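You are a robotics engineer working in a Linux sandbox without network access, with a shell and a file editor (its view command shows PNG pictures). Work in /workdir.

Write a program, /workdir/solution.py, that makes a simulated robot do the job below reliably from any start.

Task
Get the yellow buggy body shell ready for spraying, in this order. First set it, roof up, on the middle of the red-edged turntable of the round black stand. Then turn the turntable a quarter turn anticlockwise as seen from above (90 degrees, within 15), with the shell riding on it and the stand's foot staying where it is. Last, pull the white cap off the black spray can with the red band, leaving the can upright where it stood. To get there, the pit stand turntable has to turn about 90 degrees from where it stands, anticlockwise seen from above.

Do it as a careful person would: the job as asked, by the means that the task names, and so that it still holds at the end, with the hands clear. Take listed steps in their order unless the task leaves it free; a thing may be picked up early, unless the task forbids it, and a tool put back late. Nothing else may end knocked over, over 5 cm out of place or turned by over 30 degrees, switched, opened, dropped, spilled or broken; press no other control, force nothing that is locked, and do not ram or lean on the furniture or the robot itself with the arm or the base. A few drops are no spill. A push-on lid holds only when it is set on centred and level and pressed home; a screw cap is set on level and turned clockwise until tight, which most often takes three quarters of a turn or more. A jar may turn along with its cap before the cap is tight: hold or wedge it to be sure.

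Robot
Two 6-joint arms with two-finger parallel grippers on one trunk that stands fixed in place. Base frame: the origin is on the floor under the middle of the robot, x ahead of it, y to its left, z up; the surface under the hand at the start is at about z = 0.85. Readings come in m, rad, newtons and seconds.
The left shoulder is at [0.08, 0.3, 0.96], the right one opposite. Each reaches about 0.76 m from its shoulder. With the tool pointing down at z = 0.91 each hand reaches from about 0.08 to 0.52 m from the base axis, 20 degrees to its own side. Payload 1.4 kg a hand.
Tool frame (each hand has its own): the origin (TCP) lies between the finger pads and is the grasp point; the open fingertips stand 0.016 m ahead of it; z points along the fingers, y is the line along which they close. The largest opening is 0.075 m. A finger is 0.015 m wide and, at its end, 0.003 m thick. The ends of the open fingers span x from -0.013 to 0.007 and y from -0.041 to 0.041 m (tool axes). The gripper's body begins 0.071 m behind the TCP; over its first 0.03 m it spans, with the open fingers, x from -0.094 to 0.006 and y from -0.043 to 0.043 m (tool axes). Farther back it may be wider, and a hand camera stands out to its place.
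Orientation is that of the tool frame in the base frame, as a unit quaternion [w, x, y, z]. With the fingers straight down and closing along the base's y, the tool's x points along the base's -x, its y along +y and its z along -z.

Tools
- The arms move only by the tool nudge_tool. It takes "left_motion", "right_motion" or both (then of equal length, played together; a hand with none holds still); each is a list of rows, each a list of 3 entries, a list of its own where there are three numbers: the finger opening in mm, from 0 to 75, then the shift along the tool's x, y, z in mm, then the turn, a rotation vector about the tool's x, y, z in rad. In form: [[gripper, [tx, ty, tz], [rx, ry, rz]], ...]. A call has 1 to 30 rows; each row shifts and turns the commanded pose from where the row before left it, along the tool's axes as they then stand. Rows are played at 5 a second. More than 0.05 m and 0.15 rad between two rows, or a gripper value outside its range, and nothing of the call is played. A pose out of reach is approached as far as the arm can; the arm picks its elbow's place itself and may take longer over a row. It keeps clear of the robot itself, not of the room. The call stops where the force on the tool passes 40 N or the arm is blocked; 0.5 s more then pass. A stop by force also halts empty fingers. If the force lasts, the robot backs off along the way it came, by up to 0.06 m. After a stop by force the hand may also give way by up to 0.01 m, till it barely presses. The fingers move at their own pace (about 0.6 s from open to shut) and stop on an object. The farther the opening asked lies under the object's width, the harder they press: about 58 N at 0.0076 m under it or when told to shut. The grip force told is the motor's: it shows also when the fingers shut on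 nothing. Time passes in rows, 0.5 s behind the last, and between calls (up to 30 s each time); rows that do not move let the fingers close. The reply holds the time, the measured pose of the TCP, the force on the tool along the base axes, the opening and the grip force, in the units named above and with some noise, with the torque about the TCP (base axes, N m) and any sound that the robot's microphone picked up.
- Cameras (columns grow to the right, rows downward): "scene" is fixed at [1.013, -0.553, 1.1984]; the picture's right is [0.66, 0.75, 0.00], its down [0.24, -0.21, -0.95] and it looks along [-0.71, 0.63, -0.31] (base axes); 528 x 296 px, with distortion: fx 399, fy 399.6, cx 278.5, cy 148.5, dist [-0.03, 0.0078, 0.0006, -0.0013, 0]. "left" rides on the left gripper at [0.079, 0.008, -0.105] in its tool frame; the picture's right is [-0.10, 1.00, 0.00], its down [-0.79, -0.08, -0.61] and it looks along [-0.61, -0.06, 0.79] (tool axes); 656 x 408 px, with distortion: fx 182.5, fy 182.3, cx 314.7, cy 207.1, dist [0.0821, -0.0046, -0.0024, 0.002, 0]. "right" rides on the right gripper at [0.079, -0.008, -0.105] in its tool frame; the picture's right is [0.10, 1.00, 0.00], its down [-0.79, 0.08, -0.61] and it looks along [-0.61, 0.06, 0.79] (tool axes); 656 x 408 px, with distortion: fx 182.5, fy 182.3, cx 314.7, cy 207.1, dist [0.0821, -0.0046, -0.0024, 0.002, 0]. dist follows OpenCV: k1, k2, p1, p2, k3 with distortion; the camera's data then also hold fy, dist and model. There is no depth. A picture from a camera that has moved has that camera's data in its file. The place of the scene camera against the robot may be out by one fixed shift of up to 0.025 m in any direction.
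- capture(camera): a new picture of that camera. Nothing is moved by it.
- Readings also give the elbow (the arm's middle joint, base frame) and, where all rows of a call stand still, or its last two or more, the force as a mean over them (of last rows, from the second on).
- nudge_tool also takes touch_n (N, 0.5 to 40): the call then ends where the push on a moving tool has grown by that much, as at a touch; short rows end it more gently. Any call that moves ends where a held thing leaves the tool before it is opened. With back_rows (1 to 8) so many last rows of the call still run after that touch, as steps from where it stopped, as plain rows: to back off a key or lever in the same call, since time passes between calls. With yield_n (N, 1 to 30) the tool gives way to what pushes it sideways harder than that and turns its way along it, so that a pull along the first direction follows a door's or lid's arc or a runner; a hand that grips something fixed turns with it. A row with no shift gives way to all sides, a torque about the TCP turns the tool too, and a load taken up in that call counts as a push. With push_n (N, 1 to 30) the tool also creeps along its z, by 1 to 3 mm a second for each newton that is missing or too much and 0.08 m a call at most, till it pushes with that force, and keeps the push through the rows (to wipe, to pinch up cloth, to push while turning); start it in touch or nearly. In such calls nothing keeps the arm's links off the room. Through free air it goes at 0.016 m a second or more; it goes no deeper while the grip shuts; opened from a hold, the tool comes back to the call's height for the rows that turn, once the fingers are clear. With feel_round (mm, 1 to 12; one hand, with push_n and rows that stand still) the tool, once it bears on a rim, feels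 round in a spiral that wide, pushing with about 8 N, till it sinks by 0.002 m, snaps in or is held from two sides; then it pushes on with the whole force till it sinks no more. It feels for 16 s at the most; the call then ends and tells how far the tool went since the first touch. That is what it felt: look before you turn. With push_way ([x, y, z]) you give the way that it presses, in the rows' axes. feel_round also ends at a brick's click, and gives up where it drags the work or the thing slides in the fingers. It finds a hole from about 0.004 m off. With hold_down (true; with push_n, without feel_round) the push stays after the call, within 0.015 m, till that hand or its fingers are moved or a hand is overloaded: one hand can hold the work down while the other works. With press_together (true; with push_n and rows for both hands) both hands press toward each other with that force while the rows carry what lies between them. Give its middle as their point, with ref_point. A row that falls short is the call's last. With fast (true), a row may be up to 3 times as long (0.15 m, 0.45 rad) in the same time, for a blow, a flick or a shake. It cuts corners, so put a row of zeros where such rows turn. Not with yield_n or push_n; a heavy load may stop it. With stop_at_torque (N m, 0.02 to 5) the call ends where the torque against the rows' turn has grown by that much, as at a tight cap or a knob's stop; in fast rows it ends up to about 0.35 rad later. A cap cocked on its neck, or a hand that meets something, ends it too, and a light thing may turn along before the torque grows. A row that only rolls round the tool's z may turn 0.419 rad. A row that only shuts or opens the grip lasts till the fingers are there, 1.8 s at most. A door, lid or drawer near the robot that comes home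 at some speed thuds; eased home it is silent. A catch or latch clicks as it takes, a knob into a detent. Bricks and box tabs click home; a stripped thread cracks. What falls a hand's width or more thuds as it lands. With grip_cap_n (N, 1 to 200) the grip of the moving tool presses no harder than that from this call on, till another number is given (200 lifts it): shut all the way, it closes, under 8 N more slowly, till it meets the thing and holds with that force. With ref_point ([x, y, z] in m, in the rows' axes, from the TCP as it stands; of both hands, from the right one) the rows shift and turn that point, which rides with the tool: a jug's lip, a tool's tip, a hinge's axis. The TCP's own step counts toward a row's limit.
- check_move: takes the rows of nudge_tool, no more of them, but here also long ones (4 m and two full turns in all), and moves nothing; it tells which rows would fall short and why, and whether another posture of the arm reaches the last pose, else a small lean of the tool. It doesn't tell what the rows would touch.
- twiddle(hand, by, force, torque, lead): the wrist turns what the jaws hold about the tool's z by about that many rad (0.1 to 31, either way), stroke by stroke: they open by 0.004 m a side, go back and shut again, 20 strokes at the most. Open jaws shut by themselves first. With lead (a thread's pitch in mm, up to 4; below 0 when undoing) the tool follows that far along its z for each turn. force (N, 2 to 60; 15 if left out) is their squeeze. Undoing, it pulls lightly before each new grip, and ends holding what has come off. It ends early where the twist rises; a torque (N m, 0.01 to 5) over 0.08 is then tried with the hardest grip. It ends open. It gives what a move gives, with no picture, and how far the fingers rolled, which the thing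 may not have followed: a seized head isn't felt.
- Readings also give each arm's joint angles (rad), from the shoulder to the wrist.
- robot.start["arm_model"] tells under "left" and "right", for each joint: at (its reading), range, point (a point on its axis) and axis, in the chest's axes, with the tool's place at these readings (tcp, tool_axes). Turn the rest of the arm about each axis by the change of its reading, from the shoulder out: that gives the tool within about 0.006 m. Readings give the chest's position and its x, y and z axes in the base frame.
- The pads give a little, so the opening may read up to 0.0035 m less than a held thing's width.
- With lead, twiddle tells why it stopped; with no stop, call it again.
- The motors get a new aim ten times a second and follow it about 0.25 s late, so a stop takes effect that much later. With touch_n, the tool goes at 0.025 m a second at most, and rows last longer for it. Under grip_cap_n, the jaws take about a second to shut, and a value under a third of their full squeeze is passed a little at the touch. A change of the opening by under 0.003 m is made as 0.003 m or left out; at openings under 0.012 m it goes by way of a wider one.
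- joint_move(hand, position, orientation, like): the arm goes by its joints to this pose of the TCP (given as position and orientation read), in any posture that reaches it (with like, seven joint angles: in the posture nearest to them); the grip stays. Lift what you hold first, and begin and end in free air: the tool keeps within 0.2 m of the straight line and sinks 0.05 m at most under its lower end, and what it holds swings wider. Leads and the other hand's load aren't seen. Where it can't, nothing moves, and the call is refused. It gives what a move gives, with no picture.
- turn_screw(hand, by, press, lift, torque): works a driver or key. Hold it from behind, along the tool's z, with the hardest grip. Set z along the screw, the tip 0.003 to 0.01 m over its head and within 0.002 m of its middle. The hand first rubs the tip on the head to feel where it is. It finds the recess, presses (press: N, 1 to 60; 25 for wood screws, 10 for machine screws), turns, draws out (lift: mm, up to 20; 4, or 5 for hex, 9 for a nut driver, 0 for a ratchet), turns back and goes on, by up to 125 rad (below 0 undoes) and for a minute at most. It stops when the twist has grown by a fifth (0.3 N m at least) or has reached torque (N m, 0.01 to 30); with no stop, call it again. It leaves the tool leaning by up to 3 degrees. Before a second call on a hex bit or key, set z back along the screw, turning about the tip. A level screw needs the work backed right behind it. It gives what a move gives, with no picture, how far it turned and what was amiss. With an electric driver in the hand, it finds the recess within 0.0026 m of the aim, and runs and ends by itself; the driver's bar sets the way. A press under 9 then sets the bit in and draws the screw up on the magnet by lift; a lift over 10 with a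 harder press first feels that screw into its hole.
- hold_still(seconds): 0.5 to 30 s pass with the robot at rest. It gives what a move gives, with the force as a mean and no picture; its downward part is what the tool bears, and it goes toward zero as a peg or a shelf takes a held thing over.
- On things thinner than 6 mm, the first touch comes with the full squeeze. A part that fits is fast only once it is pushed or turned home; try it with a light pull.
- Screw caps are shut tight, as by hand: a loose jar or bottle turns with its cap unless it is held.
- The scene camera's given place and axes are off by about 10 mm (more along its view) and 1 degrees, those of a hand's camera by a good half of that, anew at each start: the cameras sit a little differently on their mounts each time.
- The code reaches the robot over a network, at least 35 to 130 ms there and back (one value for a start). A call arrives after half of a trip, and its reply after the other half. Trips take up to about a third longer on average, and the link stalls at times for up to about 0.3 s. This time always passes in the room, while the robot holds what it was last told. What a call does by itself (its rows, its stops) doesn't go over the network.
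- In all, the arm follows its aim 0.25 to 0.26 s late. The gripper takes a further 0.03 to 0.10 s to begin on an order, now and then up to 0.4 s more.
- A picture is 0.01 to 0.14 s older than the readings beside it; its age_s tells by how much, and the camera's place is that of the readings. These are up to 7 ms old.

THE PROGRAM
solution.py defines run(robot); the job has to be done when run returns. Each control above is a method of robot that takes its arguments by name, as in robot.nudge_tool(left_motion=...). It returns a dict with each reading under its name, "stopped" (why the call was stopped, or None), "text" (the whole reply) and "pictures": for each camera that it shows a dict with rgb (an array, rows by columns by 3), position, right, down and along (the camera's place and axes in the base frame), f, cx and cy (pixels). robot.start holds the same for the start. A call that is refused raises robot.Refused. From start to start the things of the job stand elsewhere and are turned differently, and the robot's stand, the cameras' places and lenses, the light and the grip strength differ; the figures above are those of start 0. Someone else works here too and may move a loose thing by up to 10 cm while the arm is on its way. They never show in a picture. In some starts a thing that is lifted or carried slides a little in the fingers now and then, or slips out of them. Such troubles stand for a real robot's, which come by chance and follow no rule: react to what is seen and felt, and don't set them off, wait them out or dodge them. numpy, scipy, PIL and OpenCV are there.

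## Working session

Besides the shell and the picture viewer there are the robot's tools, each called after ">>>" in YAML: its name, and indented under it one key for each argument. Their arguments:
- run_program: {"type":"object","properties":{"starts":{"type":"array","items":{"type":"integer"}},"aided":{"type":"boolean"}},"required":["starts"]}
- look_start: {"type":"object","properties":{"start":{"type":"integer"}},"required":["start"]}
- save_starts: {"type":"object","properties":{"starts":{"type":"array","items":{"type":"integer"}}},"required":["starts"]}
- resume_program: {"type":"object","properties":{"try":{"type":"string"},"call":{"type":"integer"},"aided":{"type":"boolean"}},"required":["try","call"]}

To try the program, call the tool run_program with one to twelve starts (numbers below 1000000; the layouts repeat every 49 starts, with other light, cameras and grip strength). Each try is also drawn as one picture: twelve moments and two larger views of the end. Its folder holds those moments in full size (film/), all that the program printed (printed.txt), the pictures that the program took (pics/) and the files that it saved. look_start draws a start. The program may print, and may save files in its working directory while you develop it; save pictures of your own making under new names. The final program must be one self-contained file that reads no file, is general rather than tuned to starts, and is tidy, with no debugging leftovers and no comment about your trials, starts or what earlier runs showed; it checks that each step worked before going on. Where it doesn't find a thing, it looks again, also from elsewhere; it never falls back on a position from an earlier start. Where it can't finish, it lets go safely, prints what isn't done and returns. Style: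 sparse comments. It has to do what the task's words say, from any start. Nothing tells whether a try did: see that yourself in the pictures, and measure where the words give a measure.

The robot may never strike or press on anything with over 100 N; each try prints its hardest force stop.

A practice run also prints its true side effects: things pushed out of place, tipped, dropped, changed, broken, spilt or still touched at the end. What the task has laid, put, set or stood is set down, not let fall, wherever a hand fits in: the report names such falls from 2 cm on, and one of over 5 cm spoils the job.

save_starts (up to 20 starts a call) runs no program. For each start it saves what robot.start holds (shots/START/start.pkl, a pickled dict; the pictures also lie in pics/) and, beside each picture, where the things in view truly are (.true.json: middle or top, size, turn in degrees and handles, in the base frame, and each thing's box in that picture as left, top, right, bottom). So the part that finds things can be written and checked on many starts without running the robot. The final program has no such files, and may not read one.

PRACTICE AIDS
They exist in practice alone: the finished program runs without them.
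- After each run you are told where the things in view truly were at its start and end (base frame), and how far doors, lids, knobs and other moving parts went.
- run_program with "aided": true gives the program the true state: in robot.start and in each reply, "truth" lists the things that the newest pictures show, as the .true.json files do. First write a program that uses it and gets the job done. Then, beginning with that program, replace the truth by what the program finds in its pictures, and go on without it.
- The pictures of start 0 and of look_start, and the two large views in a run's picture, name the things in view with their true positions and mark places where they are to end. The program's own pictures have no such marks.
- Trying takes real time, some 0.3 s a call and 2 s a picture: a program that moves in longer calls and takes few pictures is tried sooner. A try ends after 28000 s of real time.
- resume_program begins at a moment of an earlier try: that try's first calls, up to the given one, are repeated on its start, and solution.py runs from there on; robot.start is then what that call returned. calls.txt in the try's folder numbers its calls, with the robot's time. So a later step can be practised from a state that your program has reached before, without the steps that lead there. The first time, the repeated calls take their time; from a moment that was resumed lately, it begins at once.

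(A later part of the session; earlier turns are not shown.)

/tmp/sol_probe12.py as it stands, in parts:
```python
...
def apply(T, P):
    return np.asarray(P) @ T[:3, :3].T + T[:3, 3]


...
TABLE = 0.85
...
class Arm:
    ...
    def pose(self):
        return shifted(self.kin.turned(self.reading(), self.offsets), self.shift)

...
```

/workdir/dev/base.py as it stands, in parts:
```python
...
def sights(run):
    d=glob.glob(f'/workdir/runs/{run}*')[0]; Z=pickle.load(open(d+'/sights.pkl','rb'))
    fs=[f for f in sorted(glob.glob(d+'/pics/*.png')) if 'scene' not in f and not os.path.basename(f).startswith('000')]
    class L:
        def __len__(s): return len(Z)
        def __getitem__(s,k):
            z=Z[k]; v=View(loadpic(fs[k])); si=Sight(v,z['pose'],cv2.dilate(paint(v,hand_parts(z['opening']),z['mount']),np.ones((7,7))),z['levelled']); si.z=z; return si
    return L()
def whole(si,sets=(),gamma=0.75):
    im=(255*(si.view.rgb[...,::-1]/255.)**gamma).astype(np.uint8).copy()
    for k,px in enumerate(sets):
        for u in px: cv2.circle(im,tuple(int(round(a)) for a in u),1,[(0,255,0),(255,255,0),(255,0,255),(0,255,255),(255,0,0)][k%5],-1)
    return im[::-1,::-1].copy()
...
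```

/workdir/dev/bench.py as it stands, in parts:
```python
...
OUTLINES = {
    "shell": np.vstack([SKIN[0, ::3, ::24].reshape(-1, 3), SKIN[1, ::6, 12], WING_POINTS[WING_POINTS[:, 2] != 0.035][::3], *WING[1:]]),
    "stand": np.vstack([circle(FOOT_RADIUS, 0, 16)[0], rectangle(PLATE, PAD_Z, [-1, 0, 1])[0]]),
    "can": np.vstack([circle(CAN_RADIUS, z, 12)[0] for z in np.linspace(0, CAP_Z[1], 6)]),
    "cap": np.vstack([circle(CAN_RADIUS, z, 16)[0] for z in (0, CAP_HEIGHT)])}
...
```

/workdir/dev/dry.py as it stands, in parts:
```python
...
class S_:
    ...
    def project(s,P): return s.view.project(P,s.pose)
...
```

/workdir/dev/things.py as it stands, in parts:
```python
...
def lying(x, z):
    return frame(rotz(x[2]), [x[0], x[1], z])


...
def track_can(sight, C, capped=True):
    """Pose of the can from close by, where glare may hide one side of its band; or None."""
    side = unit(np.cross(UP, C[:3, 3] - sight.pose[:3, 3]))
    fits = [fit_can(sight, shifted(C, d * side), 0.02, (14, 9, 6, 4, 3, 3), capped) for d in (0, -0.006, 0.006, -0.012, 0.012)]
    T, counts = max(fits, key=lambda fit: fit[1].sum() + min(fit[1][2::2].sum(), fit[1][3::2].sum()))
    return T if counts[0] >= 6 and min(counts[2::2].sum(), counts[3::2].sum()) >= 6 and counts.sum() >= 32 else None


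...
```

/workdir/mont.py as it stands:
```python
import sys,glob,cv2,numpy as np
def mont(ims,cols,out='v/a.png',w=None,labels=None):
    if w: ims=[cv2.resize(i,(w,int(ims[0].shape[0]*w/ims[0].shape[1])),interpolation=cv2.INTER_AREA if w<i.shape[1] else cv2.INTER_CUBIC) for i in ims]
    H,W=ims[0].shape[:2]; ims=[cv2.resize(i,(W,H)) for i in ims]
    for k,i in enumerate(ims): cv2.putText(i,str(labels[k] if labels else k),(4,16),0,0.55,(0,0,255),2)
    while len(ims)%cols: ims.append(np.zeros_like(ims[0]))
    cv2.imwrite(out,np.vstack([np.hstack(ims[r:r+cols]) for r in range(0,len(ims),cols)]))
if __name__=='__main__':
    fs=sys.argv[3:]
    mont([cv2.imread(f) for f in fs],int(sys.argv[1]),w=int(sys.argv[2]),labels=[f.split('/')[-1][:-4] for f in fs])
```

View /workdir/v/a.png

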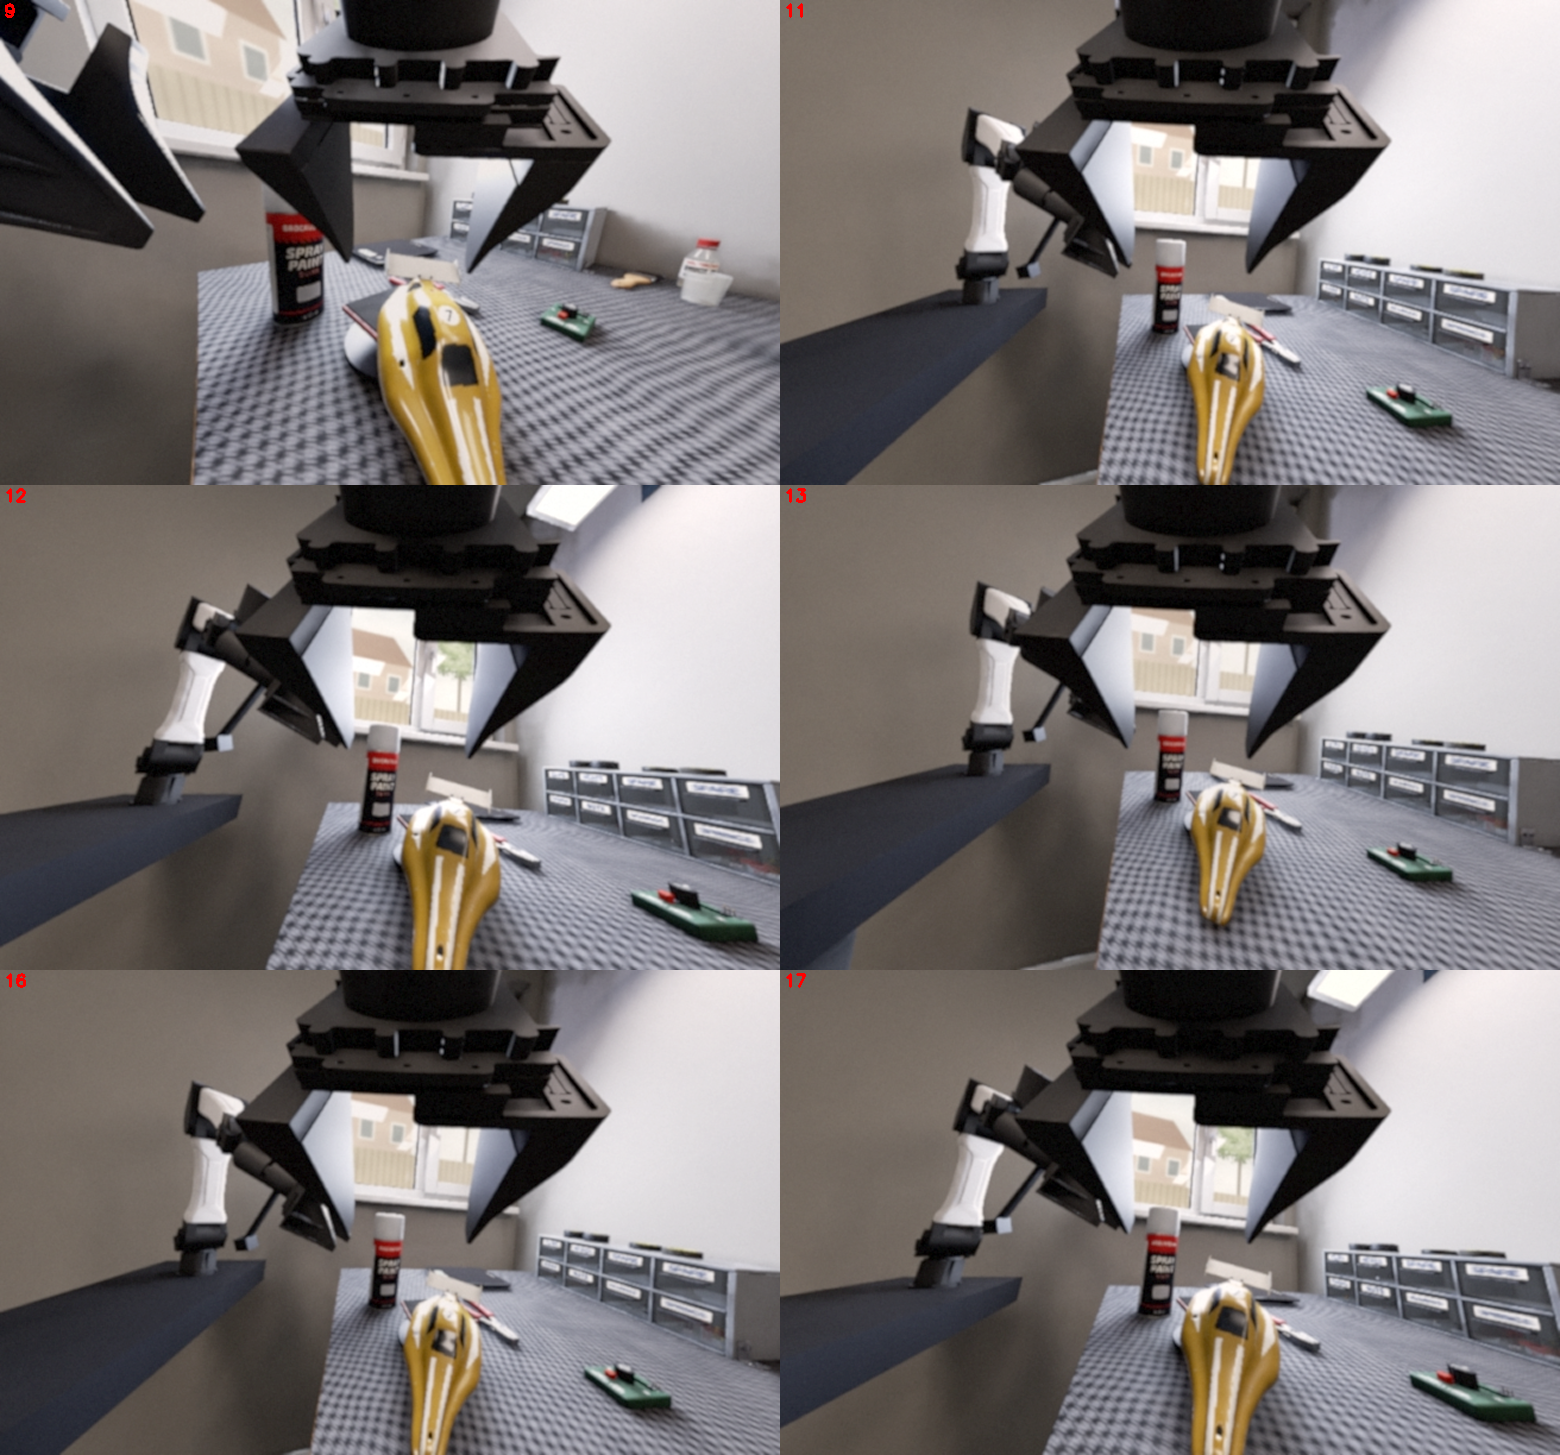

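```bash
cd /workdir; cat dev/bench.py; grep -n -B12 -A25 TROUBLE runs/067_start2025/log.txt | cut -c1-200 | head -90
```

```text
WALL_SPACE, SILL_SPACE, SILL_Z = 0.21, 0.14, 1.07
CAP_HEIGHT = CAP_Z[1] - CAP_Z[0]
WING_POINTS = np.array(list(product(np.linspace(-0.1035, -0.077, 5), np.linspace(-0.0435, 0.0435, 15), (0.026, 0.035, 0.043))))
SHELL_TREE = cKDTree(np.vstack([SKIN.reshape(-1, 3), WING_POINTS]))
OUTLINES = {
    "shell": np.vstack([SKIN[0, ::3, ::24].reshape(-1, 3), SKIN[1, ::6, 12], WING_POINTS[WING_POINTS[:, 2] != 0.035][::3], *WING[1:]]),
    "stand": np.vstack([circle(FOOT_RADIUS, 0, 16)[0], rectangle(PLATE, PAD_Z, [-1, 0, 1])[0]]),
    "can": np.vstack([circle(CAN_RADIUS, z, 12)[0] for z in np.linspace(0, CAP_Z[1], 6)]),
    "cap": np.vstack([circle(CAN_RADIUS, z, 16)[0] for z in (0, CAP_HEIGHT)])}


def beyond(*overshoots):
    """Signed distance from a solid, given how far points lie beyond each of its bounds."""
    d = np.array(overshoots)
    return np.sqrt((np.maximum(d, 0) ** 2).sum(0)) + np.minimum(d.max(0), 0)


def from_post(P, radius, top):
    return beyond(np.hypot(P[..., 0], P[..., 1]) - radius, P[..., 2] - top)


def from_plate(P):
    return beyond(abs(P[..., 0]) - PLATE[0], abs(P[..., 1]) - PLATE[1], abs(P[..., 2] - PAD_Z + 0.005) - 0.005)


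def from_foot(P):
    return np.minimum(from_post(P, FOOT_RADIUS, 0.012), from_post(P, 0.022, PLATE_Z[0]))


def from_stand(P):
    return np.minimum(from_foot(P), from_plate(P))


def from_shell(P):
    d = beyond(abs(P[:, 0]) - 0.104, abs(P[:, 1]) - 0.05, abs(P[:, 2] - 0.023) - 0.023)
    near = d < 0.045
    d[near] = SHELL_TREE.query(P[near])[0]
    return d


SHAPES = {"shell": from_shell, "stand": from_stand, "foot": from_foot,
          "can": partial(from_post, radius=CAN_RADIUS, top=CAP_Z[1]), "cap": partial(from_post, radius=CAN_RADIUS, top=CAP_HEIGHT)}


def outline(name, T):
    P = apply(T, OUTLINES[name])
    return np.column_stack([P, np.zeros(len(P))])


def ball_gap(A, B):
    return (cdist(A[:, :3], B[:, :3]) - A[:, 3:] - B[:, 3]).min()


class Bench:
    """What is known of the bench: the poses of the things on it and where its mat lies bare."""

    def __init__(self):
        self.things, self.eyes = {}, {}
        self.bare = np.zeros(CELLS.shape[:2], bool)
        self.left_end = 0.3
        self.doubt, self.random = 0, np.random.default_rng(0)

    def whim(self):
        """A random cost that makes plans come out differently after a failure."""
        return self.doubt * self.random.random()

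    def changed(self, **changes):
        """A bench like this one, with other poses for some things, or None to leave them out."""
        other = copy(self)
        other.things = {name: T for name, T in {**self.things, **changes}.items() if T is not None}
        return other

    def note(self, sight, keep=True):
        if sight.levelled:
            self.left_end = MAT_Y[sight.bare.any(0)].max(initial=self.left_end)
            self.bare |= keep & (sight.bare > 0)

    def front(self):
        return MAT_X[self.bare.any(1)].min(initial=1)

    def footprint(self, name, margin, shadow=False):
        """Cells of the mat under a thing, with a margin; and those that it hid from the last look at it."""
        P = apply(self.things[name], OUTLINES[name])
        if shadow:
            eye = self.eyes[name]
            P = np.vstack([P, P + (P - eye) * np.minimum((P[:, 2:] - TABLE) / np.maximum(eye[2] - P[:, 2:], 1e-3), 0.4)])
        mask = cv2.fillConvexPoly(np.zeros(self.bare.shape, np.uint8), cv2.convexHull(on_map(P).round().astype(np.int32)), 1)
        return cv2.distanceTransform(1 - mask, cv2.DIST_L2, 3) * CELL <= margin

    def free_depth(self, *lifted):
        """Gives a function for how deep points lie within free mat; the places of the lifted things count as free."""
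        free = self.bare.copy()
        for name in lifted:
            free |= self.footprint(name, 0.016, shadow=name == "shell")
        for name in self.things.keys() - set(lifted):
            free &= ~self.footprint(name, 0)
        free = cv2.morphologyEx(free.astype(np.uint8), cv2.MORPH_CLOSE, np.ones((3, 3)))
        depth = cv2.distanceTransform(np.pad(free[1:-1, 1:-1], 1), cv2.DIST_L2, 3) * CELL
        return lambda P: sample(depth, on_map(P))

    def things_gap(self, balls, **changes):
        """Least distance of the balls from the things."""
        return min([(SHAPES[name](apply(inv(T), balls[:, :3])) - balls[:, 3]).min()
                    for name, T in self.changed(**changes).things.items()], default=1.0)

    def gap(self, balls, **changes):
        """The same with the bench top, and with the wall and the window's sill beyond the bench's left end."""
        y, z = self.left_end - balls[:, 1], balls[:, 2]
        bounds = np.min([z - TABLE, y + WALL_SPACE, beyond(y + SILL_SPACE, SILL_Z - z)], axis=0)
        return min((bounds - balls[:, 3]).min(), self.things_gap(balls, **changes))
59-#12 look left lev False area 0.030 False miss [-0.7 -1.5  0.4 -1.4] dq [-0.7 -0.1  0.3  0.9  0.  -1.1] [ 2.9 -1.5 -2.5]
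60-  spot can [0.4369 0.2581 0.8484] -0.0 
61-#13 look left lev True area 0.034 True miss [-0.5 -0.2 -0.7  0.1] dq [-0.7 -0.3  0.3  0.6  0.2 -1.1] [ 2.1 -2.2 -3. ]
62-  spot can [0.4377 0.2562 0.8507] -0.0 
63-holds [-38.  86.  80.]
64-#14 look right lev False area 0.000 False miss [ 1.5 -0.3  0.4 -0.2] dq [ 0.4  0.1 -0.1 -3.   1.8  0.2] [-6.5  3.9 -0.1]
65-  spot can [0.4452 0.2592 0.85  ] 0.0 
66-track [1.2 0. ] lean [-0.1  0.5]
67-#15 look left lev False area 0.000 False miss [-0.5 -0.2 -0.7  0.1] dq [-0.7 -0.3  0.3  0.6  0.2 -1.1] [ 8.3  0.8 -3. ]
68-  spot can [0.4428 0.2631 0.85  ] 0.0 
69-track [-1.1  3.9] lean [ 0.1 -0.4]
70-#16 look left lev False area 0.000 False miss [-0.5 -0.2 -0.7  0.1] dq [-0.7 -0.3  0.3  0.6  0.2 -1.1] [ 8.3  0.8 -3. ]
71:TROUBLE the can is no longer where it was seen
72-DUMP 1
73-#17 look right lev True area 0.028 True miss [-0.2  0.1  0.1 -0.4] dq [ 0.3  0.1 -0.  -3.   1.7  0.2] [-7.5  4.5 -0.2]
74-  spot can [0.4441 0.259  0.8515] -0.0 
75-#18 look left lev True area 0.028 True miss [-1.3 -1.2  0.4 -0.7] dq [-0.5 -0.1  0.3  0.9 -0.1 -0.9] [ 8.7  3.3 -2.7]
76-  spot can [0.4414 0.2565 0.8501] -0.0 
77-holds [-46.  86.  80.]
78-#19 look right lev False area 0.000 False miss [-0.2  0.1  0.1 -0.4] dq [ 0.3  0.1 -0.  -3.   1.7  0.2] [-7.5  4.5 -0.2]
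79-  spot can [0.4451 0.258  0.85  ] 0.0 
80-track [ 1.  -1.1] lean [-0.2  0.4]
81-#20 look left lev False area 0.000 False miss [-1.3 -1.2  0.4 -0.7] dq [-0.5 -0.1  0.3  0.9 -0.1 -0.9] [11.5  5.9 -2.7]
82-  spot can [0.4426 0.2662 0.85  ] 0.0 
83-track [-1.5  7.2] lean [-0.4 -0.5]
84-#21 look left lev False area 0.000 False miss [-1.3 -1.2  0.4 -0.7] dq [-0.5 -0.1  0.3  0.9 -0.1 -0.9] [11.5  5.9 -2.7]
85-  spot can [0.4425 0.2661 0.85  ] 0.0 
86-track [-0.1 -0.1] lean [-0.2 -0.3]
87-took left t 180.0 p [0.44   0.2686 0.9615] lead [ 2.3 -0.5  0.4] F [-3.9  1.   0.1] op 0.065 
88-took right t 189.8 p [0.4448 0.2587 1.0331] lead [ 0.2  0.4 -9.5] F [-1.9 -1.9  1. ] op 0.0644 
89-   SEND left 192.4 lead [-25.   -8.4 -52. ] 0.275 | 
90-press left t 192.4 p [0.4413 0.2624 0.958 ] lead [-25.   -8.4 -52. ] F [ 0.   1.3 10.9] op 0.065 
91-   SEND right 194.6 lead [ 2.3  3.6 45.8] 0.125 | 
92-pull 0 False right t 194.6 p [0.4442 0.2592 1.0352] lead [ 2.3  3.6 45.8] F [-0.3 -1.7 -5.2] op 0.0641 
93-   SEND right 195.9 lead [ 0.7 -1.2 13.2] 0.028 | heard: pop
94-pull 0.08 True right t 195.9 p [0.4452 0.2635 1.0682] lead [ 0.7 -1.2 13.2] F [-2.3 -1.6 -1.6] op 0.0641 
95-cap lifted right t 201.1 p [0.4455 0.2589 1.0842] lead [ 0.6  1.5 -8.8] F [-2.7 -3.1  0.4] op 0.0641 
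96-cap up right t 203.1 p [0.433  0.2014 1.0664] lead [  6.6 -19.4  22.1] F [ 9.7 16.6 -0.9] op 0.0644 
```

```bash
cd /workdir; grep -n -B8 -A6 TROUBLE runs/067_start2023/log.txt | cut -c1-200 | head -40; echo; grep -n -B8 -A6 TROUBLE runs/067_start2027/log.txt | cut -c1-200 | head -40
```

```text
86-#20 look left lev False area 0.000 False miss [ 1.9 -0.7  1.8 -0. ] dq [-0.2  0.3  0.   0.1  0.4  1.7] [-15.   21.5  -0.8]
87-  spot can [0.5012 0.1127 0.85  ] 0.0 
88-track [ 4.9 -5.8] lean [-0.2  0.2]
89-#21 look left lev False area 0.000 False miss [ 1.9 -0.7  1.8 -0. ] dq [-0.2  0.3  0.   0.1  0.4  1.7] [-15.   21.5  -0.8]
90-  spot can [0.5001 0.1163 0.85  ] 0.0 
91-track [-1.2  3.6] lean [-0.2 -0.2]
92-took left t 198.5 p [0.4992 0.118  0.9619] lead [ 1.5 -0.6 -1. ] F [-2.1  0.7  0.7] op 0.0625 
93-   SEND right 205.4 lead [ -4.3  11.9 -38. ] 0.069 | heard: pop
94:TROUBLE the right hand does not get to its place
95-DUMP 1
96-  back 0.003 [ 1.8 -0.2 -2.5]
97-  back 0.007 [ 1.3 -0.4 -3. ]
98-  back 0.012 [ 1.8  0.2 -4.7]
99-  back 0.018 [  6.2   0.8 -14.9]
100-  back 0.025 [  7.5   1.3 -24.7]

35-OFFSET [-16.5   1.5]
36-plan [69. 50.] None
37-#9 look left lev True area 0.029 True miss [-0.6 -0.3  0.1 -0.6] dq [-0.4  0.4  0.2  1.1  1.5 -2.2] [-0.7 -3.4 -1.8]
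38-  leaning 1.29 1.44
39-  spot shell [0.6248 0.1114 0.902 ] 49.4 
40-#10 look right lev False area 0.000 False miss [-1.8 -0.9 -0.1 -0.3] dq [-0.6  0.5  0.1  0.2 -0.3  5.5] [-3.7  0.9 -1.7]
41-follow share 0.33 shift [ 4.5 -0.7 -3.7] 0.6
42-  spot shell MISS
43:TROUBLE the shell is no longer where it was seen
44-DUMP 1
45-#11 look right lev True area 0.058 True miss [-1.1 -0.3 -0.  -0. ] dq [-0.7  0.5  0.2  0.2 -0.3  5.4] [-4.1  1.6 -1.8]
46-  spot shell [0.6286 0.1151 0.902 ] 48.9 
47-counts [[7, 13], [19, 19]] dyaw -0.0 match 0.77 296
48-  spot stand [0.6164 0.1035 0.85  ] -179.9 
49-  spot can [0.4979 0.2959 0.8496] 0.0 
```

```bash
cd /workdir; sed -n 68,170p runs/067_start2023/log.txt | cut -c1-200; tail -30 runs/067_start2023/printed.txt | cut -c1-250; cat dev/arm.py | sed -n 60,187p
```

```text
  push err [-1.3 -1.3  0.1] F [ 0.   0.8 -1.5] finger at -147.0
#16 look right lev True area 0.043 True miss [-5.   0.3 -1.1 -0.3] dq [ 0.1  0.5  0.   1.7  0.9 -2.5] [-1.8 -1.4 -0.3]
  spot shell [ 0.6248 -0.0553  0.902 ] -45.7 
counts [[7, 18], [14, 18]] dyaw 1.7 match 0.95 416
  spot stand [ 0.6155 -0.0529  0.85  ] -93.7 
  spot can [0.4967 0.1124 0.8483] -0.0 
  fused [0.4963 0.1158]
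OFFSET [-8.3 -4.9]
TURNED 85.9 next 0.0
===== the cap is not off the can 165.5
#17 look right lev True area 0.023 True miss [ 0.9 -0.7 -0.2 -0.4] dq [ 0.   0.4  0.   1.9  1.  -2.6] [-1.8 -0.3 -0.1]
  spot can [0.4964 0.1185 0.8495] 0.0 
#18 look left lev True area 0.033 True miss [ 1.9 -0.7  1.8 -0. ] dq [-0.2  0.3  0.   0.1  0.4  1.7] [-12.   -0.4  -0.8]
  spot can [0.4993 0.0966 0.8493] -0.0 
holds [-63.  64.  63.]
#19 look right lev True area 0.011 True miss [-3.8 -0.1  0.2  0.9] dq [ 0.2  0.4  0.1  2.   1.  -2.5] [-0.2 -1.6 -0.5]
  spot can [0.4925 0.1176 0.85  ] 0.0 
track [-3.9 -0.9] lean [-0.2  0. ]
#20 look left lev False area 0.000 False miss [ 1.9 -0.7  1.8 -0. ] dq [-0.2  0.3  0.   0.1  0.4  1.7] [-15.   21.5  -0.8]
  spot can [0.5012 0.1127 0.85  ] 0.0 
track [ 4.9 -5.8] lean [-0.2  0.2]
#21 look left lev False area 0.000 False miss [ 1.9 -0.7  1.8 -0. ] dq [-0.2  0.3  0.   0.1  0.4  1.7] [-15.   21.5  -0.8]
  spot can [0.5001 0.1163 0.85  ] 0.0 
track [-1.2  3.6] lean [-0.2 -0.2]
took left t 198.5 p [0.4992 0.118  0.9619] lead [ 1.5 -0.6 -1. ] F [-2.1  0.7  0.7] op 0.0625 
   SEND right 205.4 lead [ -4.3  11.9 -38. ] 0.069 | heard: pop
TROUBLE the right hand does not get to its place
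DUMP 1
  back 0.003 [ 1.8 -0.2 -2.5]
  back 0.007 [ 1.3 -0.4 -3. ]
  back 0.012 [ 1.8  0.2 -4.7]
  back 0.018 [  6.2   0.8 -14.9]
  back 0.025 [  7.5   1.3 -24.7]
  back 0.035 [  3.5   3.9 -33.7]
  back 0.05 [  1.    5.  -50.8]
  back 0.08 [ -1.6  -0.7 -80.9]
  back 0.003 [ 0.3  0.8 -0.8]
  back 0.007 [ 6.3 -0.8 -7. ]
  back 0.012 [ -2.3   1.2 -11.6]
  back 0.018 [  0.7  -0.2 -17.8]
  back 0.025 [ -2.    0.4 -24.6]
  back 0.035 [  0.3  -0.4 -35.5]
  back 0.05 [  1.1   0.  -50.4]
  back 0.08 [ -0.2   0.  -80.1]
#22 look right lev True area 0.016 True miss [-1.1  0.9  1.2 -0.3] dq [ 0.1  0.5  0.   2.   0.9 -2.4] [-0.9 -0.9  0. ]
  spot can [0.493  0.1184 0.8512] 0.0 
#23 look left lev True area 0.022 True miss [ 0.2 -1.   0.3 -0.7] dq [0.1 0.3 0.  0.1 0.2 1.8] [-18.3  25.9  -0.8]
  spot can [0.4823 0.1382 0.8514] -0.0 
holds [-71.  54.  57.]
#24 look right lev False area 0.017 False miss [-10.5   0.4  -1.5   0.9] dq [ 0.2  0.4  0.1  1.8  1.  -2.4] [-0.3 -1.6 -0.6]
  spot can [0.4942 0.119  0.85  ] 0.0 
track [1.2 0.6] lean [ 0.2 -0. ]
#25 look left lev False area 0.000 False miss [ 0.2 -1.   0.3 -0.7] dq [0.1 0.3 0.  0.1 0.2 1.8] [-7.6  6.1 -0.8]
  spot can [0.4914 0.1166 0.85  ] 0.0 
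track [-1.5 -1.8] lean [-0.5  0.1]
took left t 251.4 p [0.4925 0.1197 0.9623] lead [ 0.5 -1.  -2.5] F [-2.1  1.4  0.5] op 0.0652 
took right t 260.1 p [0.4943 0.1195 1.0317] lead [ 5.   1.6 -8. ] F [-2.6 -2.3  0.1] op 0.064 
   SEND left 262.7 lead [-26.6   1.6 -65.7] 0.291 | 
press left t 262.7 p [0.4934 0.1224 0.9583] lead [-26.6   1.6 -65.7] F [-1.6  0.1 11.7] op 0.065 
pull 0 False right t 264.9 p [0.4996 0.1267 1.0693] lead [2.8 1.7 8.6] F [-1.6 -0.9 -3. ] op 0.064 
cap lifted right t 269.4 p [0.4944 0.1196 1.0833] lead [  5.5   2.3 -11. ] F [0.1 0.2 2.7] op 0.064 
cap up right t 271.5 p [0.4589 0.0696 1.114 ] lead [ 1.5 -2.7  1.5] F [ 0.5  1.  -0.3] op 0.064 
#26 look right lev True area 0.024 True miss [ 2.3 -0.2  0.4  0.6] dq [ 0.3  0.6 -0.   1.9  1.  -2.4] [-0.5 -2.4  1. ]
cap down right t 282.6 p [ 0.5215 -0.1586  0.8842] lead [ -2.1   0.7 -10.2] F [-0.7  0.1  1.1] op 0.0644 
  back 0.003 [ 0.9  0.6 -1.6]
  back 0.007 [ 3.  -0.5 -6.6]
  back 0.012 [  2.9   0.7 -10.9]
  back 0.018 [ -1.7  -0.6 -19.1]
  back 0.025 [ -0.4   1.1 -24.6]
  back 0.035 [  1.   -0.4 -34.6]
  back 0.05 [ -0.8  -0.2 -50.3]
  back 0.08 [  0.7  -0.2 -79.9]
===== the can is not seen upright at its place 298.5
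#27 look right lev True area 0.024 True miss [-2.5 -0.6 -0.5  0.1] dq [-0.1  0.4  0.1  2.   0.9 -2.8] [-2.2  0.7 -0.4]
  spot can [0.4924 0.117  0.8487] 0.0 
===== the shell is not seen in place at the end 307.9
#28 look right lev True area 0.048 True miss [-3.2  0.5 -0.8 -0.2] dq [ 0.1  0.5  0.1  1.7  0.9 -2.6] [-2.6 -1.4 -0.4]
  spot shell [ 0.6224 -0.0568  0.902 ] -45.7 
counts [[8, 17], [14, 18]] dyaw -0.0 match 0.97 383
  spot stand [ 0.6135 -0.054   0.85  ] -93.7 
  spot can [0.4955 0.1139 0.8485] -0.0 
  fused [0.4944 0.1164]
OFFSET [-8.3 -4.5]
TROUBLE the right hand does not get to its place
        self.offsets, self.shift = np.zeros(7), np.zeros(3)
        self.clues, self.spread = [], np.diag(READING_SPREAD ** 2)
        self.lens = View(start["pictures"][side])
        self.given_mount = inv(self.reading()) @ self.lens.pose
        self.shots, self.fell_short = [], False
        self.dbg_miss = np.zeros(4)
        self.first_sight = self.sight(self.lens)

    def reading(self):
        return read_pose(self.latest, self.side)

    def opening(self):
        return self.latest[self.side + "_opening"]

    def force(self):
        return np.array(self.latest[self.side + "_force"])

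    def pose(self):
        return shifted(self.kin.turned(self.reading(), self.offsets), self.shift)

    def as_read(self, T):
        return self.kin.turned(shifted(T, -self.shift), -self.offsets)

    def joints(self, T):
        return self.kin.solve(shifted(T, -self.shift))[0]

    def room(self, T):
        return self.kin.solve(shifted(T, -self.shift), self.offsets)[1]

    def reaching(self, T, most=0.15):
        """The pose T, leaning outward by as much more as it takes to reach it."""
        leaning = (T @ frame(rot([0, -a, 0])) for a in np.arange(0, most + 0.001, 0.015))
        return next((U for U in leaning if self.room(U) > 0.1), T)

    def outward(self, p):
        return np.arctan2(*(p - self.kin.base)[1::-1])

    def balls(self, T, opening):
        return np.vstack([hand_balls(T, opening), arm_balls(self.kin.links(self.joints(T))[0] + self.shift)])

    def hidden(self, opening):
        return cv2.dilate(paint(self.lens, hand_parts(opening), self.mount), np.ones((7, 7)))

    def sight(self, view, calibrate=True):
        if calibrate and len(self.shots) < 6:
            self.shots.append((view, self.opening()))
            self.mount = fit_mount(self.shots, self.given_mount)[0]
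        camera, area = level(view, self.pose() @ self.mount)
        agrees = area > 0.006 and self.learn(camera, min(area / 0.02, 1))
        pose = self.pose() @ self.mount
        if agrees and area > 0.011:
            pose = frame(camera[:3, :3], [*pose[:2, 3], camera[2, 3]])
        self.dbg = (area, agrees)
        return Sight(view, pose, self.hidden(self.opening()), agrees and area > 0.011)

    def learn(self, camera, weight):
        """Fits the errors of the readings to this camera pose and to earlier ones; tells whether it agrees with them."""
        def miss(x):
            C = raised(self.kin.turned(self.reading(), x[:7]), x[7]) @ self.mount
            return weight * np.r_[camera[2, 3] - C[2, 3], rotvec(camera[:3, :3] @ C[:3, :3].T)] / LEVEL_SPREAD

        x, before = np.r_[self.offsets, self.shift[2]], self.pose()
        J = np.column_stack([(miss(x) - miss(x + 1e-5 * e)) / 1e-5 for e in np.eye(8)])
        self.dbg_miss = miss(x) / weight * LEVEL_SPREAD
        surprise = miss(x) @ np.linalg.solve(J @ self.spread @ J.T + np.eye(4), miss(x))
        self.clues = self.clues[-14:] + [np.column_stack([J, miss(x) + J @ x])]
        clues = np.array(self.clues)
        for k in range(4):
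            misfit = ((clues @ np.r_[x, -1]) ** 2).sum(1)
            misfit[-1] = misfit[-1] if k else surprise
            trust = 1 / (1 + misfit / 40) ** 2
            N = np.einsum("n,nai,naj->ij", trust * np.r_[np.ones(len(clues) - 1), 3], clues, clues)
            self.spread = np.linalg.inv(N[:8, :8] + np.diag(READING_SPREAD ** -2))
            x = self.spread @ N[:8, 8]
        self.offsets, self.shift[2] = x[:7], x[7]
        self.shift[:2] += (before - self.pose())[:2, 3]
        return trust[-1] > 0.4

    def look(self, calibrate=False):
        return self.sight(View(self.robot.capture(camera=self.side)["pictures"][self.side]), calibrate)

    def send(self, commands, step=0.02, turn=0.08, rest=0, **options):
        """Moves the commanded pose through these poses; gives the reason if the arm was stopped."""
        poses = [self.command]
        for T in commands:
            poses += spaced(poses[-1], T, step, turn)
        steps = [inv(A) @ B for A, B in zip(poses, poses[1:])] + [np.eye(4)] * rest
        rows = [[float(self.grip), (1000 * D[:3, 3]).tolist(), rotvec(D[:3, :3]).tolist()] for D in steps]
        self.command = poses[-1]
        for i in range(0, len(rows), 30):
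            self.latest.update(self.robot.nudge_tool(**{self.side + "_motion": rows[i:i + 30]}, **options))
            # A row that falls short ends the call, and the command stays where the arm could get to.
            short = re.search(r"out of reach.*?\(row (\d+):.*?short by ([\d.]+) m", self.latest["text"])
            self.fell_short = bool(short)
            if short:
                A, B = (poses[min(i + int(short[1]) - k, len(poses) - 1)] for k in (0, 1))
                self.command = between(A, B, min(float(short[2]) / max(apart(A, B)[0], 1e-4), 1))
            if self.latest["stopped"]:
                self.command, self.other.command = self.reading(), self.other.reading()
            if short or self.latest["stopped"]:
                break
        return self.latest["stopped"]

    def go(self, *path, **options):
        return self.send([self.as_read(T) for T in path], **options)

    def push_on(self, *path, **options):
        """Like go, but keeps the lead that the command has over the hand, as soft joints need."""
        R = self.reading()
        lead_p, lead_R = self.command[:3, 3] - R[:3, 3], self.command[:3, :3] @ R[:3, :3].T
        lead_p *= 0.025 / max(np.linalg.norm(lead_p), 0.025)
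        return self.send([frame(lead_R @ G[:3, :3], G[:3, 3] + lead_p) for G in map(self.as_read, path)], **options)

    def settle(self, T, within=0.0015, tries=4):
        for _ in range(tries):
            d, a = apart(self.pose(), T)
            if d < within and a < 0.02 or self.push_on(T, step=0.008) or self.fell_short:
                break
        return apart(self.pose(), T)[0]

    def bearing(self, R, force, lead):
        """The command that exerts this force at the read pose R, or as much of it as this lead gives."""
        return self.kin.bearing(R, force * min(1, lead / apart(R, self.kin.bearing(R, force))[0]))

    def fingers(self, width, rest=2, **options):
        self.grip = width
        self.send([], rest=rest, **options)
        return self.opening()
```

View /workdir/runs/067_start2023/film.png

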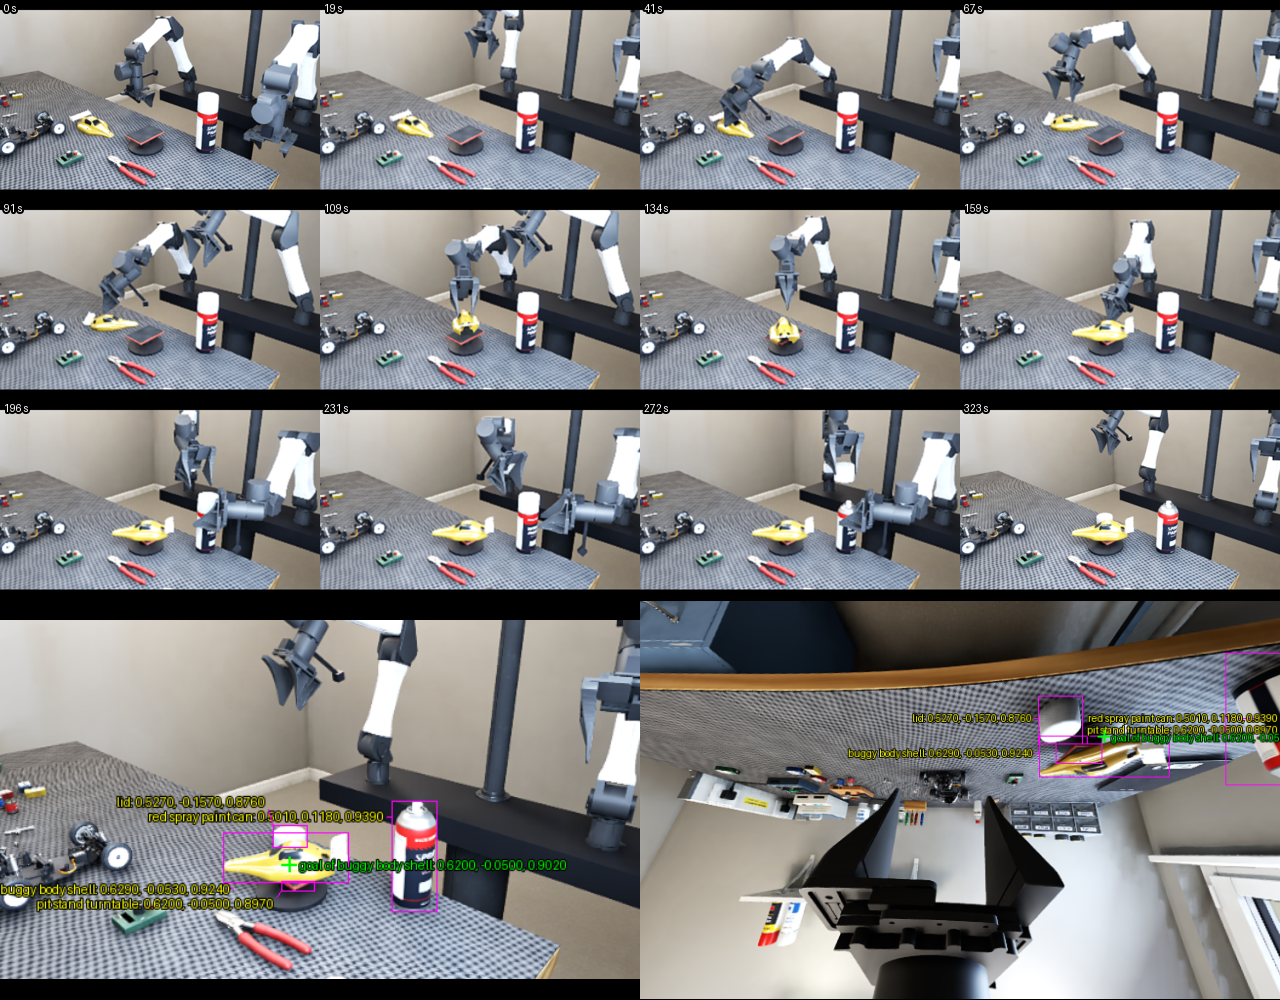

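```bash
cd /workdir; export OMP_NUM_THREADS=1; grep -n "^def \|^[A-Z_, ]* =" dev/things.py | tr '\n' ';' | cut -c1-3000; echo; sed -n '/^def can_/,/^def find_can/p;/^def track_can/,/^def [a-z_]*(.*$/p' dev/things.py | head -150; cat dev/dbg.py
```

```text
1:def colours(rgb):;50:SHELL = np.array([;56:SIDE_WINDOW = np.array([[-32, 16.1, 41.5], [5.5, 14.5, 37.6], [9.4, 22.6, 26.8], [-28.2, 24.9, 26.9]]) / 1000;57:WINDSCREEN = np.array([[5.1, 11.2, 38.2], [5.1, -11.2, 38.2], [24.9, -15.6, 26.3], [24.9, 15.6, 26.3]]) / 1000;58:ROUNDEL = np.array([[10.9 * np.cos(a) - 17.2, 10.9 * np.sin(a), 42.9 - 0.7 * np.cos(a)] for a in np.arange(8) * np.pi / 4]) / 1000;59:WING_BLADE = np.array([[x, y, z + d] for x, z in ((-76.5, 27.8), (-102.6, 36.5)) for y in (-43.2, 43.2) for d in (-0.6, 0.6)]) / 1000;60:WING_END = np.array([[x, y, z] for x, span in ((-79.5, (25.2, 34.1)), (-103.5, (27.6, 43))) for y in (42, 43.2) for z in span]) / 1000;61:WING = [WING_BLADE, WING_END, WING_END * [1, -1, 1]];62:WING_RIMS = np.vstack([np.linspace(P[i], P[i + k], 24) for P in WING for k in (1, 2, 4) for i in range(8) if not i & k]);65:def shell_skin():;73:def shell_marks():;84:SKIN, MARKS = shell_skin(), shell_marks();85:SHELL_RIM, OPEN_TAIL = SKIN[0, :, ::24].reshape(-1, 3), SKIN[:, -1].reshape(-1, 3);86:HULL, COARSE_HULL = ([SKIN[k, i:i + stride + 1:4, ::thin].reshape(-1, 3) for k in (0, 1) for i in range(0, SKIN.shape[1] - 1, stride)];90:def shell_overlap(sight, S, seen):;92:    C = inv(S) @ sight.pose;98:def yellow_patches(sight):;115:def silhouette(view, parts, P, C):;129:def shell_edges(sight, S, span):;150:def fit_shell(sight, S, spans=(8, 5, 4, 3), sigma=(0.01, 0.01, 0.0015, 0.008, 0.008, 0.1)):;162:def track_shell(sight, S, **options):;167:def end_offset(sight, S, side):;171:    P = rim[(to @ side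 / np.linalg.norm(to, axis=1)).argmax()] + np.outer([0.0015, 0.003, 0.0045], UP);177:def climb(score, x, steps, halvings):;193:def lying(x, z):;197:def find_shell(sight, z):;215:LOOSE_FIT = (0.01, 0.01, 0.004, 0.08, 0.08, 0.1);218:def leaning(x):;220:    R = rotz(x[2]) @ rot([0, x[3], 0]) @ rot([x[4], 0, 0]);224:def find_leaning_shell(sight, P):;235:            S = leaning(x);244:PLATE, PLATE_Z = np.array([0.055, 0.0385]), (0.0442, 0.0482);245:PAD, PAD_Z = np.array([0.052, 0.035]), 0.052;246:FOOT_RADIUS, FOOT_Z = 0.062, 0.007;247:SIDES = np.array([[1, 0], [0, 1], [-1, 0], [0, -1]]);250:def rectangle(half, z, places=np.linspace(-0.9, 0.9, 9)):;258:def circle(radius, z, count=48):;264:def edge_set(sight, T, shape, toward=None):;273:def facing(sight, T, shape):;278:def fit_edges(sight, T, features, sigma, spans):;296:def fit_stand(sight, T, spans=(5, 4, 3, 3), turn=1e-4):;313:def fit_plate(sight, T, turns=(-0.15, 0, 0.15)):;340:def plan_view(sight, image, z, x, y):;341:    X, Y = np.meshgrid(x, y, indexing="ij");345:def peaks(score, count, gap):;353:def stand_score(sight, T, counts):;363:def find_stand(sight):;368:    X, Y = np.meshgrid(*[np.arange(-40, 41) * res] * 2, indexing="ij");378:        T = lying([x[i], y[j], angles[maps[:, i, j].argmax()]], TABLE);391:CAN_RADIUS, BODY_RADIUS = 0.033, 0.0323;392:BAND_Z, CAP_Z = (0.1335, 0.1442), (0.147, 0.199);395:def can_side(sight, T, sign, low, high, count=8):;402:def fit_can(sight, T, lea

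def can_side(sight, T, sign, low, high, count=8):
    """Points on one side of the can's outline between two heights."""
    eye, radius = apply(inv(T), sight.pose[:3, 3])[:2], CAN_RADIUS if low > CAP_Z[0] else BODY_RADIUS
    out = rotz(sign * np.arccos(min(radius / np.linalg.norm(eye), 0.99))) @ unit([*eye, 0])
    return out * radius + np.outer(np.linspace(low, high, count), UP), np.tile(out, (count, 1)), np.tile(UP, (count, 1))


def fit_can(sight, T, lean=0.005, spans=(6, 4, 3), capped=True):
    """Refines the can's pose; also counts the points borne out: band and foot, then two sides each of band, body and cap."""
    band, foot = circle(BODY_RADIUS, BAND_Z[1]), circle(BODY_RADIUS, 0.0042)
    red, dark = partial(find_edges, sight.red / 0.4), partial(find_edges, -sight.gray / 1.2)
    line = partial(find_line, np.log(sight.view.rgb.astype(np.float32) + 20) / 0.5)
    beside = lambda px, n, span: red(px, n, min(span, 6))
    stretches = [(0.012, 0.045), (0.05, 0.085), (0.09, 0.125), (0.153, 0.19)][:3 + capped]
    middle, eye = frame(p=BAND_Z[0] * UP), apply(inv(T), sight.pose[:3, 3])
    fine = max(1.5, 0.5 / np.linalg.norm(eye[:2]) - 0.5)

    def features(M, span):
        T = M @ inv(middle)
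        found = [(band, UP, red, facing(sight, T, band) > 0.25), (foot, None, dark, (facing(sight, T, foot) > 0.4) & (eye[2] > 0.06))]
        found += [(can_side(sight, T, s, BAND_Z[0] + 0.001, BAND_Z[1] - 0.002), None, beside, True) for s in (1, -1)]
        if span <= fine:  # a wider search would catch the edges of the label
            found += [(can_side(sight, T, s, *z), None, line, True) for z in stretches for s in (1, -1)]
        return [((shape[0] - middle[:3, 3], *shape[1:]), *rest) for shape, *rest in found]

    M, good, kind = fit_edges(sight, T @ middle, features, (0.01, 0.01, 0.2 * lean + 0.001, lean, lean, 1e-4), (*spans, fine, 1.5))
    return M @ inv(middle), np.bincount(kind[good], minlength=12)


def track_can(sight, C, capped=True):
def track_can(sight, C, capped=True):
    """Pose of the can from close by, where glare may hide one side of its band; or None."""
    """Pose of the can from close by, where glare may hide one side of its band; or None."""
    side = unit(np.cross(UP, C[:3, 3] - sight.pose[:3, 3]))
    side = unit(np.cross(UP, C[:3, 3] - sight.pose[:3, 3]))
    fits = [fit_can(sight, shifted(C, d * side), 0.02, (14, 9, 6, 4, 3, 3), capped) for d in (0, -0.006, 0.006, -0.012, 0.012)]
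    fits = [fit_can(sight, shifted(C, d * side), 0.02, (14, 9, 6, 4, 3, 3), capped) for d in (0, -0.006, 0.006, -0.012, 0.012)]
    T, counts = max(fits, key=lambda fit: fit[1].sum() + min(fit[1][2::2].sum(), fit[1][3::2].sum()))
    T, counts = max(fits, key=lambda fit: fit[1].sum() + min(fit[1][2::2].sum(), fit[1][3::2].sum()))
    return T if counts[0] >= 6 and min(counts[2::2].sum(), counts[3::2].sum()) >= 6 and counts.sum() >= 32 else None
    return T if counts[0] >= 6 and min(counts[2::2].sum(), counts[3::2].sum()) >= 6 and counts.sum() >= 32 else None




def white_cap(sight, T):
def white_cap(sight, T):
    cap = circle(CAN_RADIUS, np.mean(CAP_Z))
    colour = np.median(sample(sight.view.rgb, sight.project(apply(T, cap[0][facing(sight, T, cap) > 0.5]))), axis=0)
    return colour.min() > max(50, 0.65 * colour.max())


def find_can(sight, capped=True):
import pickle, time
np.set_printoptions(precision=4, suppress=True, linewidth=200)
_LOG = open('log.txt', 'w')
_SIGHTS, _TRUTH, PUSHLOG, _LAST = [], {}, False, [None]
def say(*a):
    print(*a, file=_LOG); _LOG.flush()
def st(A, tag=''):
    say(tag, A.side, 't', A.latest['time_s'], 'p', A.pose()[:3, 3], 'lead', ((A.command[:3, 3] - A.reading()[:3, 3]) * 1000).round(1), 'F', A.force(), 'op', A.opening(), A.latest['stopped'] or '')
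def _note_truth(r):
    for a in r.get('truth', []): _TRUTH[a['name']] = a
def _look(self, calibrate=False):
    r = self.robot.capture(camera=self.side); _note_truth(r)
    s = self.sight(View(r['pictures'][self.side]), calibrate)
    import re
    _SIGHTS.append(dict(side=self.side, pose=s.pose, levelled=s.levelled, mount=self.mount, opening=self.opening(), reading=self.reading(), truth=dict(_TRUTH), t=self.latest['time_s']))
    pickle.dump(_SIGHTS, open('sights.pkl', 'wb')); _LOG.write(f'#{len(_SIGHTS) - 1} ')
    _LAST[0] = s
    return s
Arm.look = _look
def _tr(name):
    if name == 'shell' and 'buggy body shell' in _TRUTH:
        t = _TRUTH['buggy body shell']; return np.array(t['centre']), t['yaw'] - 90, t['tilt']
    if name == 'stand' and 'pit stand turntable' in _TRUTH:
        t = _TRUTH['pit stand turntable']; return np.array(t['centre']), t['now'], 0
    if name == 'can' and 'red spray paint can' in _TRUTH:
        t = _TRUTH['red spray paint can']; return np.array(t['centre']), 0, t['tilt']
def dbg_spot(job, name, T):
    t = _tr(name)
    if T is None: say('  spot', name, 'MISS')
    else: say('  spot', name, T[:3, 3].round(4), round(np.degrees(yaw(T)), 1), '' if t is None else f'| err {(1000 * (T[:2, 3] - t[0][:2])).round(1)} {np.degrees(wrap(yaw(T) - np.radians(t[1]))):.1f} tilt {t[2]}')
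def _aided(job): return 'truth' in job.robot.start
def dbg_watch(job, S, F, Q, share, counts):
    P = job.things['stand']; D = inv(S) @ shifted(F, (P - Q)[:3, 3] * [1, 1, 0]); t, u = _tr('shell'), _tr('stand')
    true = '' if t is None else f'| true {(1000 * (apply(inv(S), t[0] + (P[:3, 3] - u[0]) * [1, 1, 0]) - [0, 0, .022])).round(1)} tilt {t[2]} yaw {np.degrees(wrap(np.radians(t[1]) - yaw(S))):.1f}'
    say('  watch op', job.right.opening(), 'share', round(share, 2), counts.tolist(), 'stand', (1000 * (Q - P)[:2, 3]).round(1), 'miss', (1000 * D[:3, 3]).round(1), np.degrees(rotvec(D[:3, :3])).round(1), true)
def dbg_offset(job):
    a, b = _tr('shell'), _tr('stand')
    if a and b: say('TRUE OFFSET', (1000 * rotz(-np.radians(a[1])) @ (b[0] - a[0]))[:2].round(1), 'rel', round((a[1] - b[1]) % 180), 'tilt', a[2])
def dbg_push(job, arm, T):
    say('  push err', (1000 * (arm.pose() - T)[:3, 3]).round(1), 'F', arm.force(), 'finger at', np.degrees(np.arctan2(*(T - job.things['stand'])[1::-1, 3])).round(1))
    if _aided(job) and PUSHLOG: _note_truth(job.robot.capture(camera='scene')); say('      plate', _tr('stand')[:2])
def dbg_can(job):
    if _aided(job):
        _note_truth(job.robot.capture(camera='scene'))
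        say('  truth', [(_TRUTH[n]['centre'], _TRUTH[n]['tilt']) for n in ('red spray paint can', 'lid') if n in _TRUTH])
_DUMPS = [0]
def dbg_dump(job):
    _DUMPS[0] += 1; say('DUMP', _DUMPS[0])
    z = {a.side: {k: a.__dict__[k] for k in ('offsets', 'shift', 'clues', 'spread', 'mount', 'command')} for a in (job.left, job.right)}
    z.update(bench={k: job.bench.__dict__[k] for k in ('things', 'eyes', 'bare', 'left_end')}, latest={k: v for k, v in job.left.latest.items() if k != 'pictures'}, can_home=job.can_home)
    pickle.dump(z, open(f'dump_{_DUMPS[0]}.pkl', 'wb'))
_send = Arm.send
SENDLOG = False
def _logged_send(self, commands, *a, **k):
    r = _send(self, commands, *a, **k)
    notes = [l for l in self.latest['text'].split('\n') if not l.startswith(('time_s', 'left_', 'right_', 'chest', 'left joints', 'right joints', 'stops so far'))]
    lag = apart(self.command, self.reading())
    if notes or SENDLOG or lag[0] > 0.04: say('   SEND', self.side, self.latest['time_s'], 'lead', ((self.command - self.reading())[:3, 3] * 1000).round(1), round(lag[1], 3), '|', ' / '.join(notes)[:300])
    return r
Arm.send = _logged_send
def dbg_drop(job, high, over): pass
```

```bash
cd /workdir; export OMP_NUM_THREADS=1; cat > dev/t1.py <<'E'
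exec(open('dev/base.py').read())
ims=[];lab=[]
for run,ks,c in (('067_start2023',[19,20,21,24,25],(0.4964,0.1185)),('067_start2025',[14,15,16,20],(0.444,0.259))):
    Z=sights(run)
    for k in ks:
        si=Z[k]; C=lying([*c,0],TABLE)
        F=track_can(si,C)
        sets=[]
        if F is not None:
            sets=[si.project(apply(F,OUTLINES['can']))]
            print(run,k,F[:3,3],np.degrees(F[:2,2]).round(1), si.pose[:3,3])
        else: print(run,k,None)
        ims.append(whole(si,sets)); lab.append(f'{run[-4:]} {k}')
mont(ims,3,labels=lab,w=600)
E
python3 dev/t1.py; ls runs/067_start2023/ ; grep -h "can\b" runs/067_start2023/*.txt | grep -i "start\|->" | head -5 | cut -c1-250
```

```text
067_start2023 19 [0.493  0.1175 0.848 ] [-0.2  0. ] [ 0.4089 -0.0723  1.0337]
067_start2023 20 [0.5017 0.1124 0.8481] [-0.2  0.2] [0.4236 0.2895 0.8829]
067_start2023 21 [0.5004 0.117  0.8469] [-0.2 -0.2] [0.4279 0.2842 0.8831]
067_start2023 24 [0.4936 0.1191 0.8519] [ 0.2 -0. ] [ 0.3755 -0.0548  1.0578]
067_start2023 25 [0.4923 0.1163 0.8505] [-0.5  0.2] [0.4444 0.2984 0.8827]
067_start2025 14 [0.4453 0.2576 0.8514] [-0.1  0.5] [0.4393 0.0551 0.9833]
067_start2025 15 [0.4427 0.2637 0.8468] [ 0.1 -0.4] [0.2945 0.3833 0.8835]
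067_start2025 16 [0.4428 0.2642 0.8468] [ 0.1 -0.5] [0.2919 0.3852 0.8827]
067_start2025 20 [0.4433 0.2673 0.8443] [-0.4 -0.5] [0.3123 0.4023 0.8844]
calls.txt
dump_1.pkl
film
film.png
log.txt
pics
printed.txt
sights.pkl
solution.py
```

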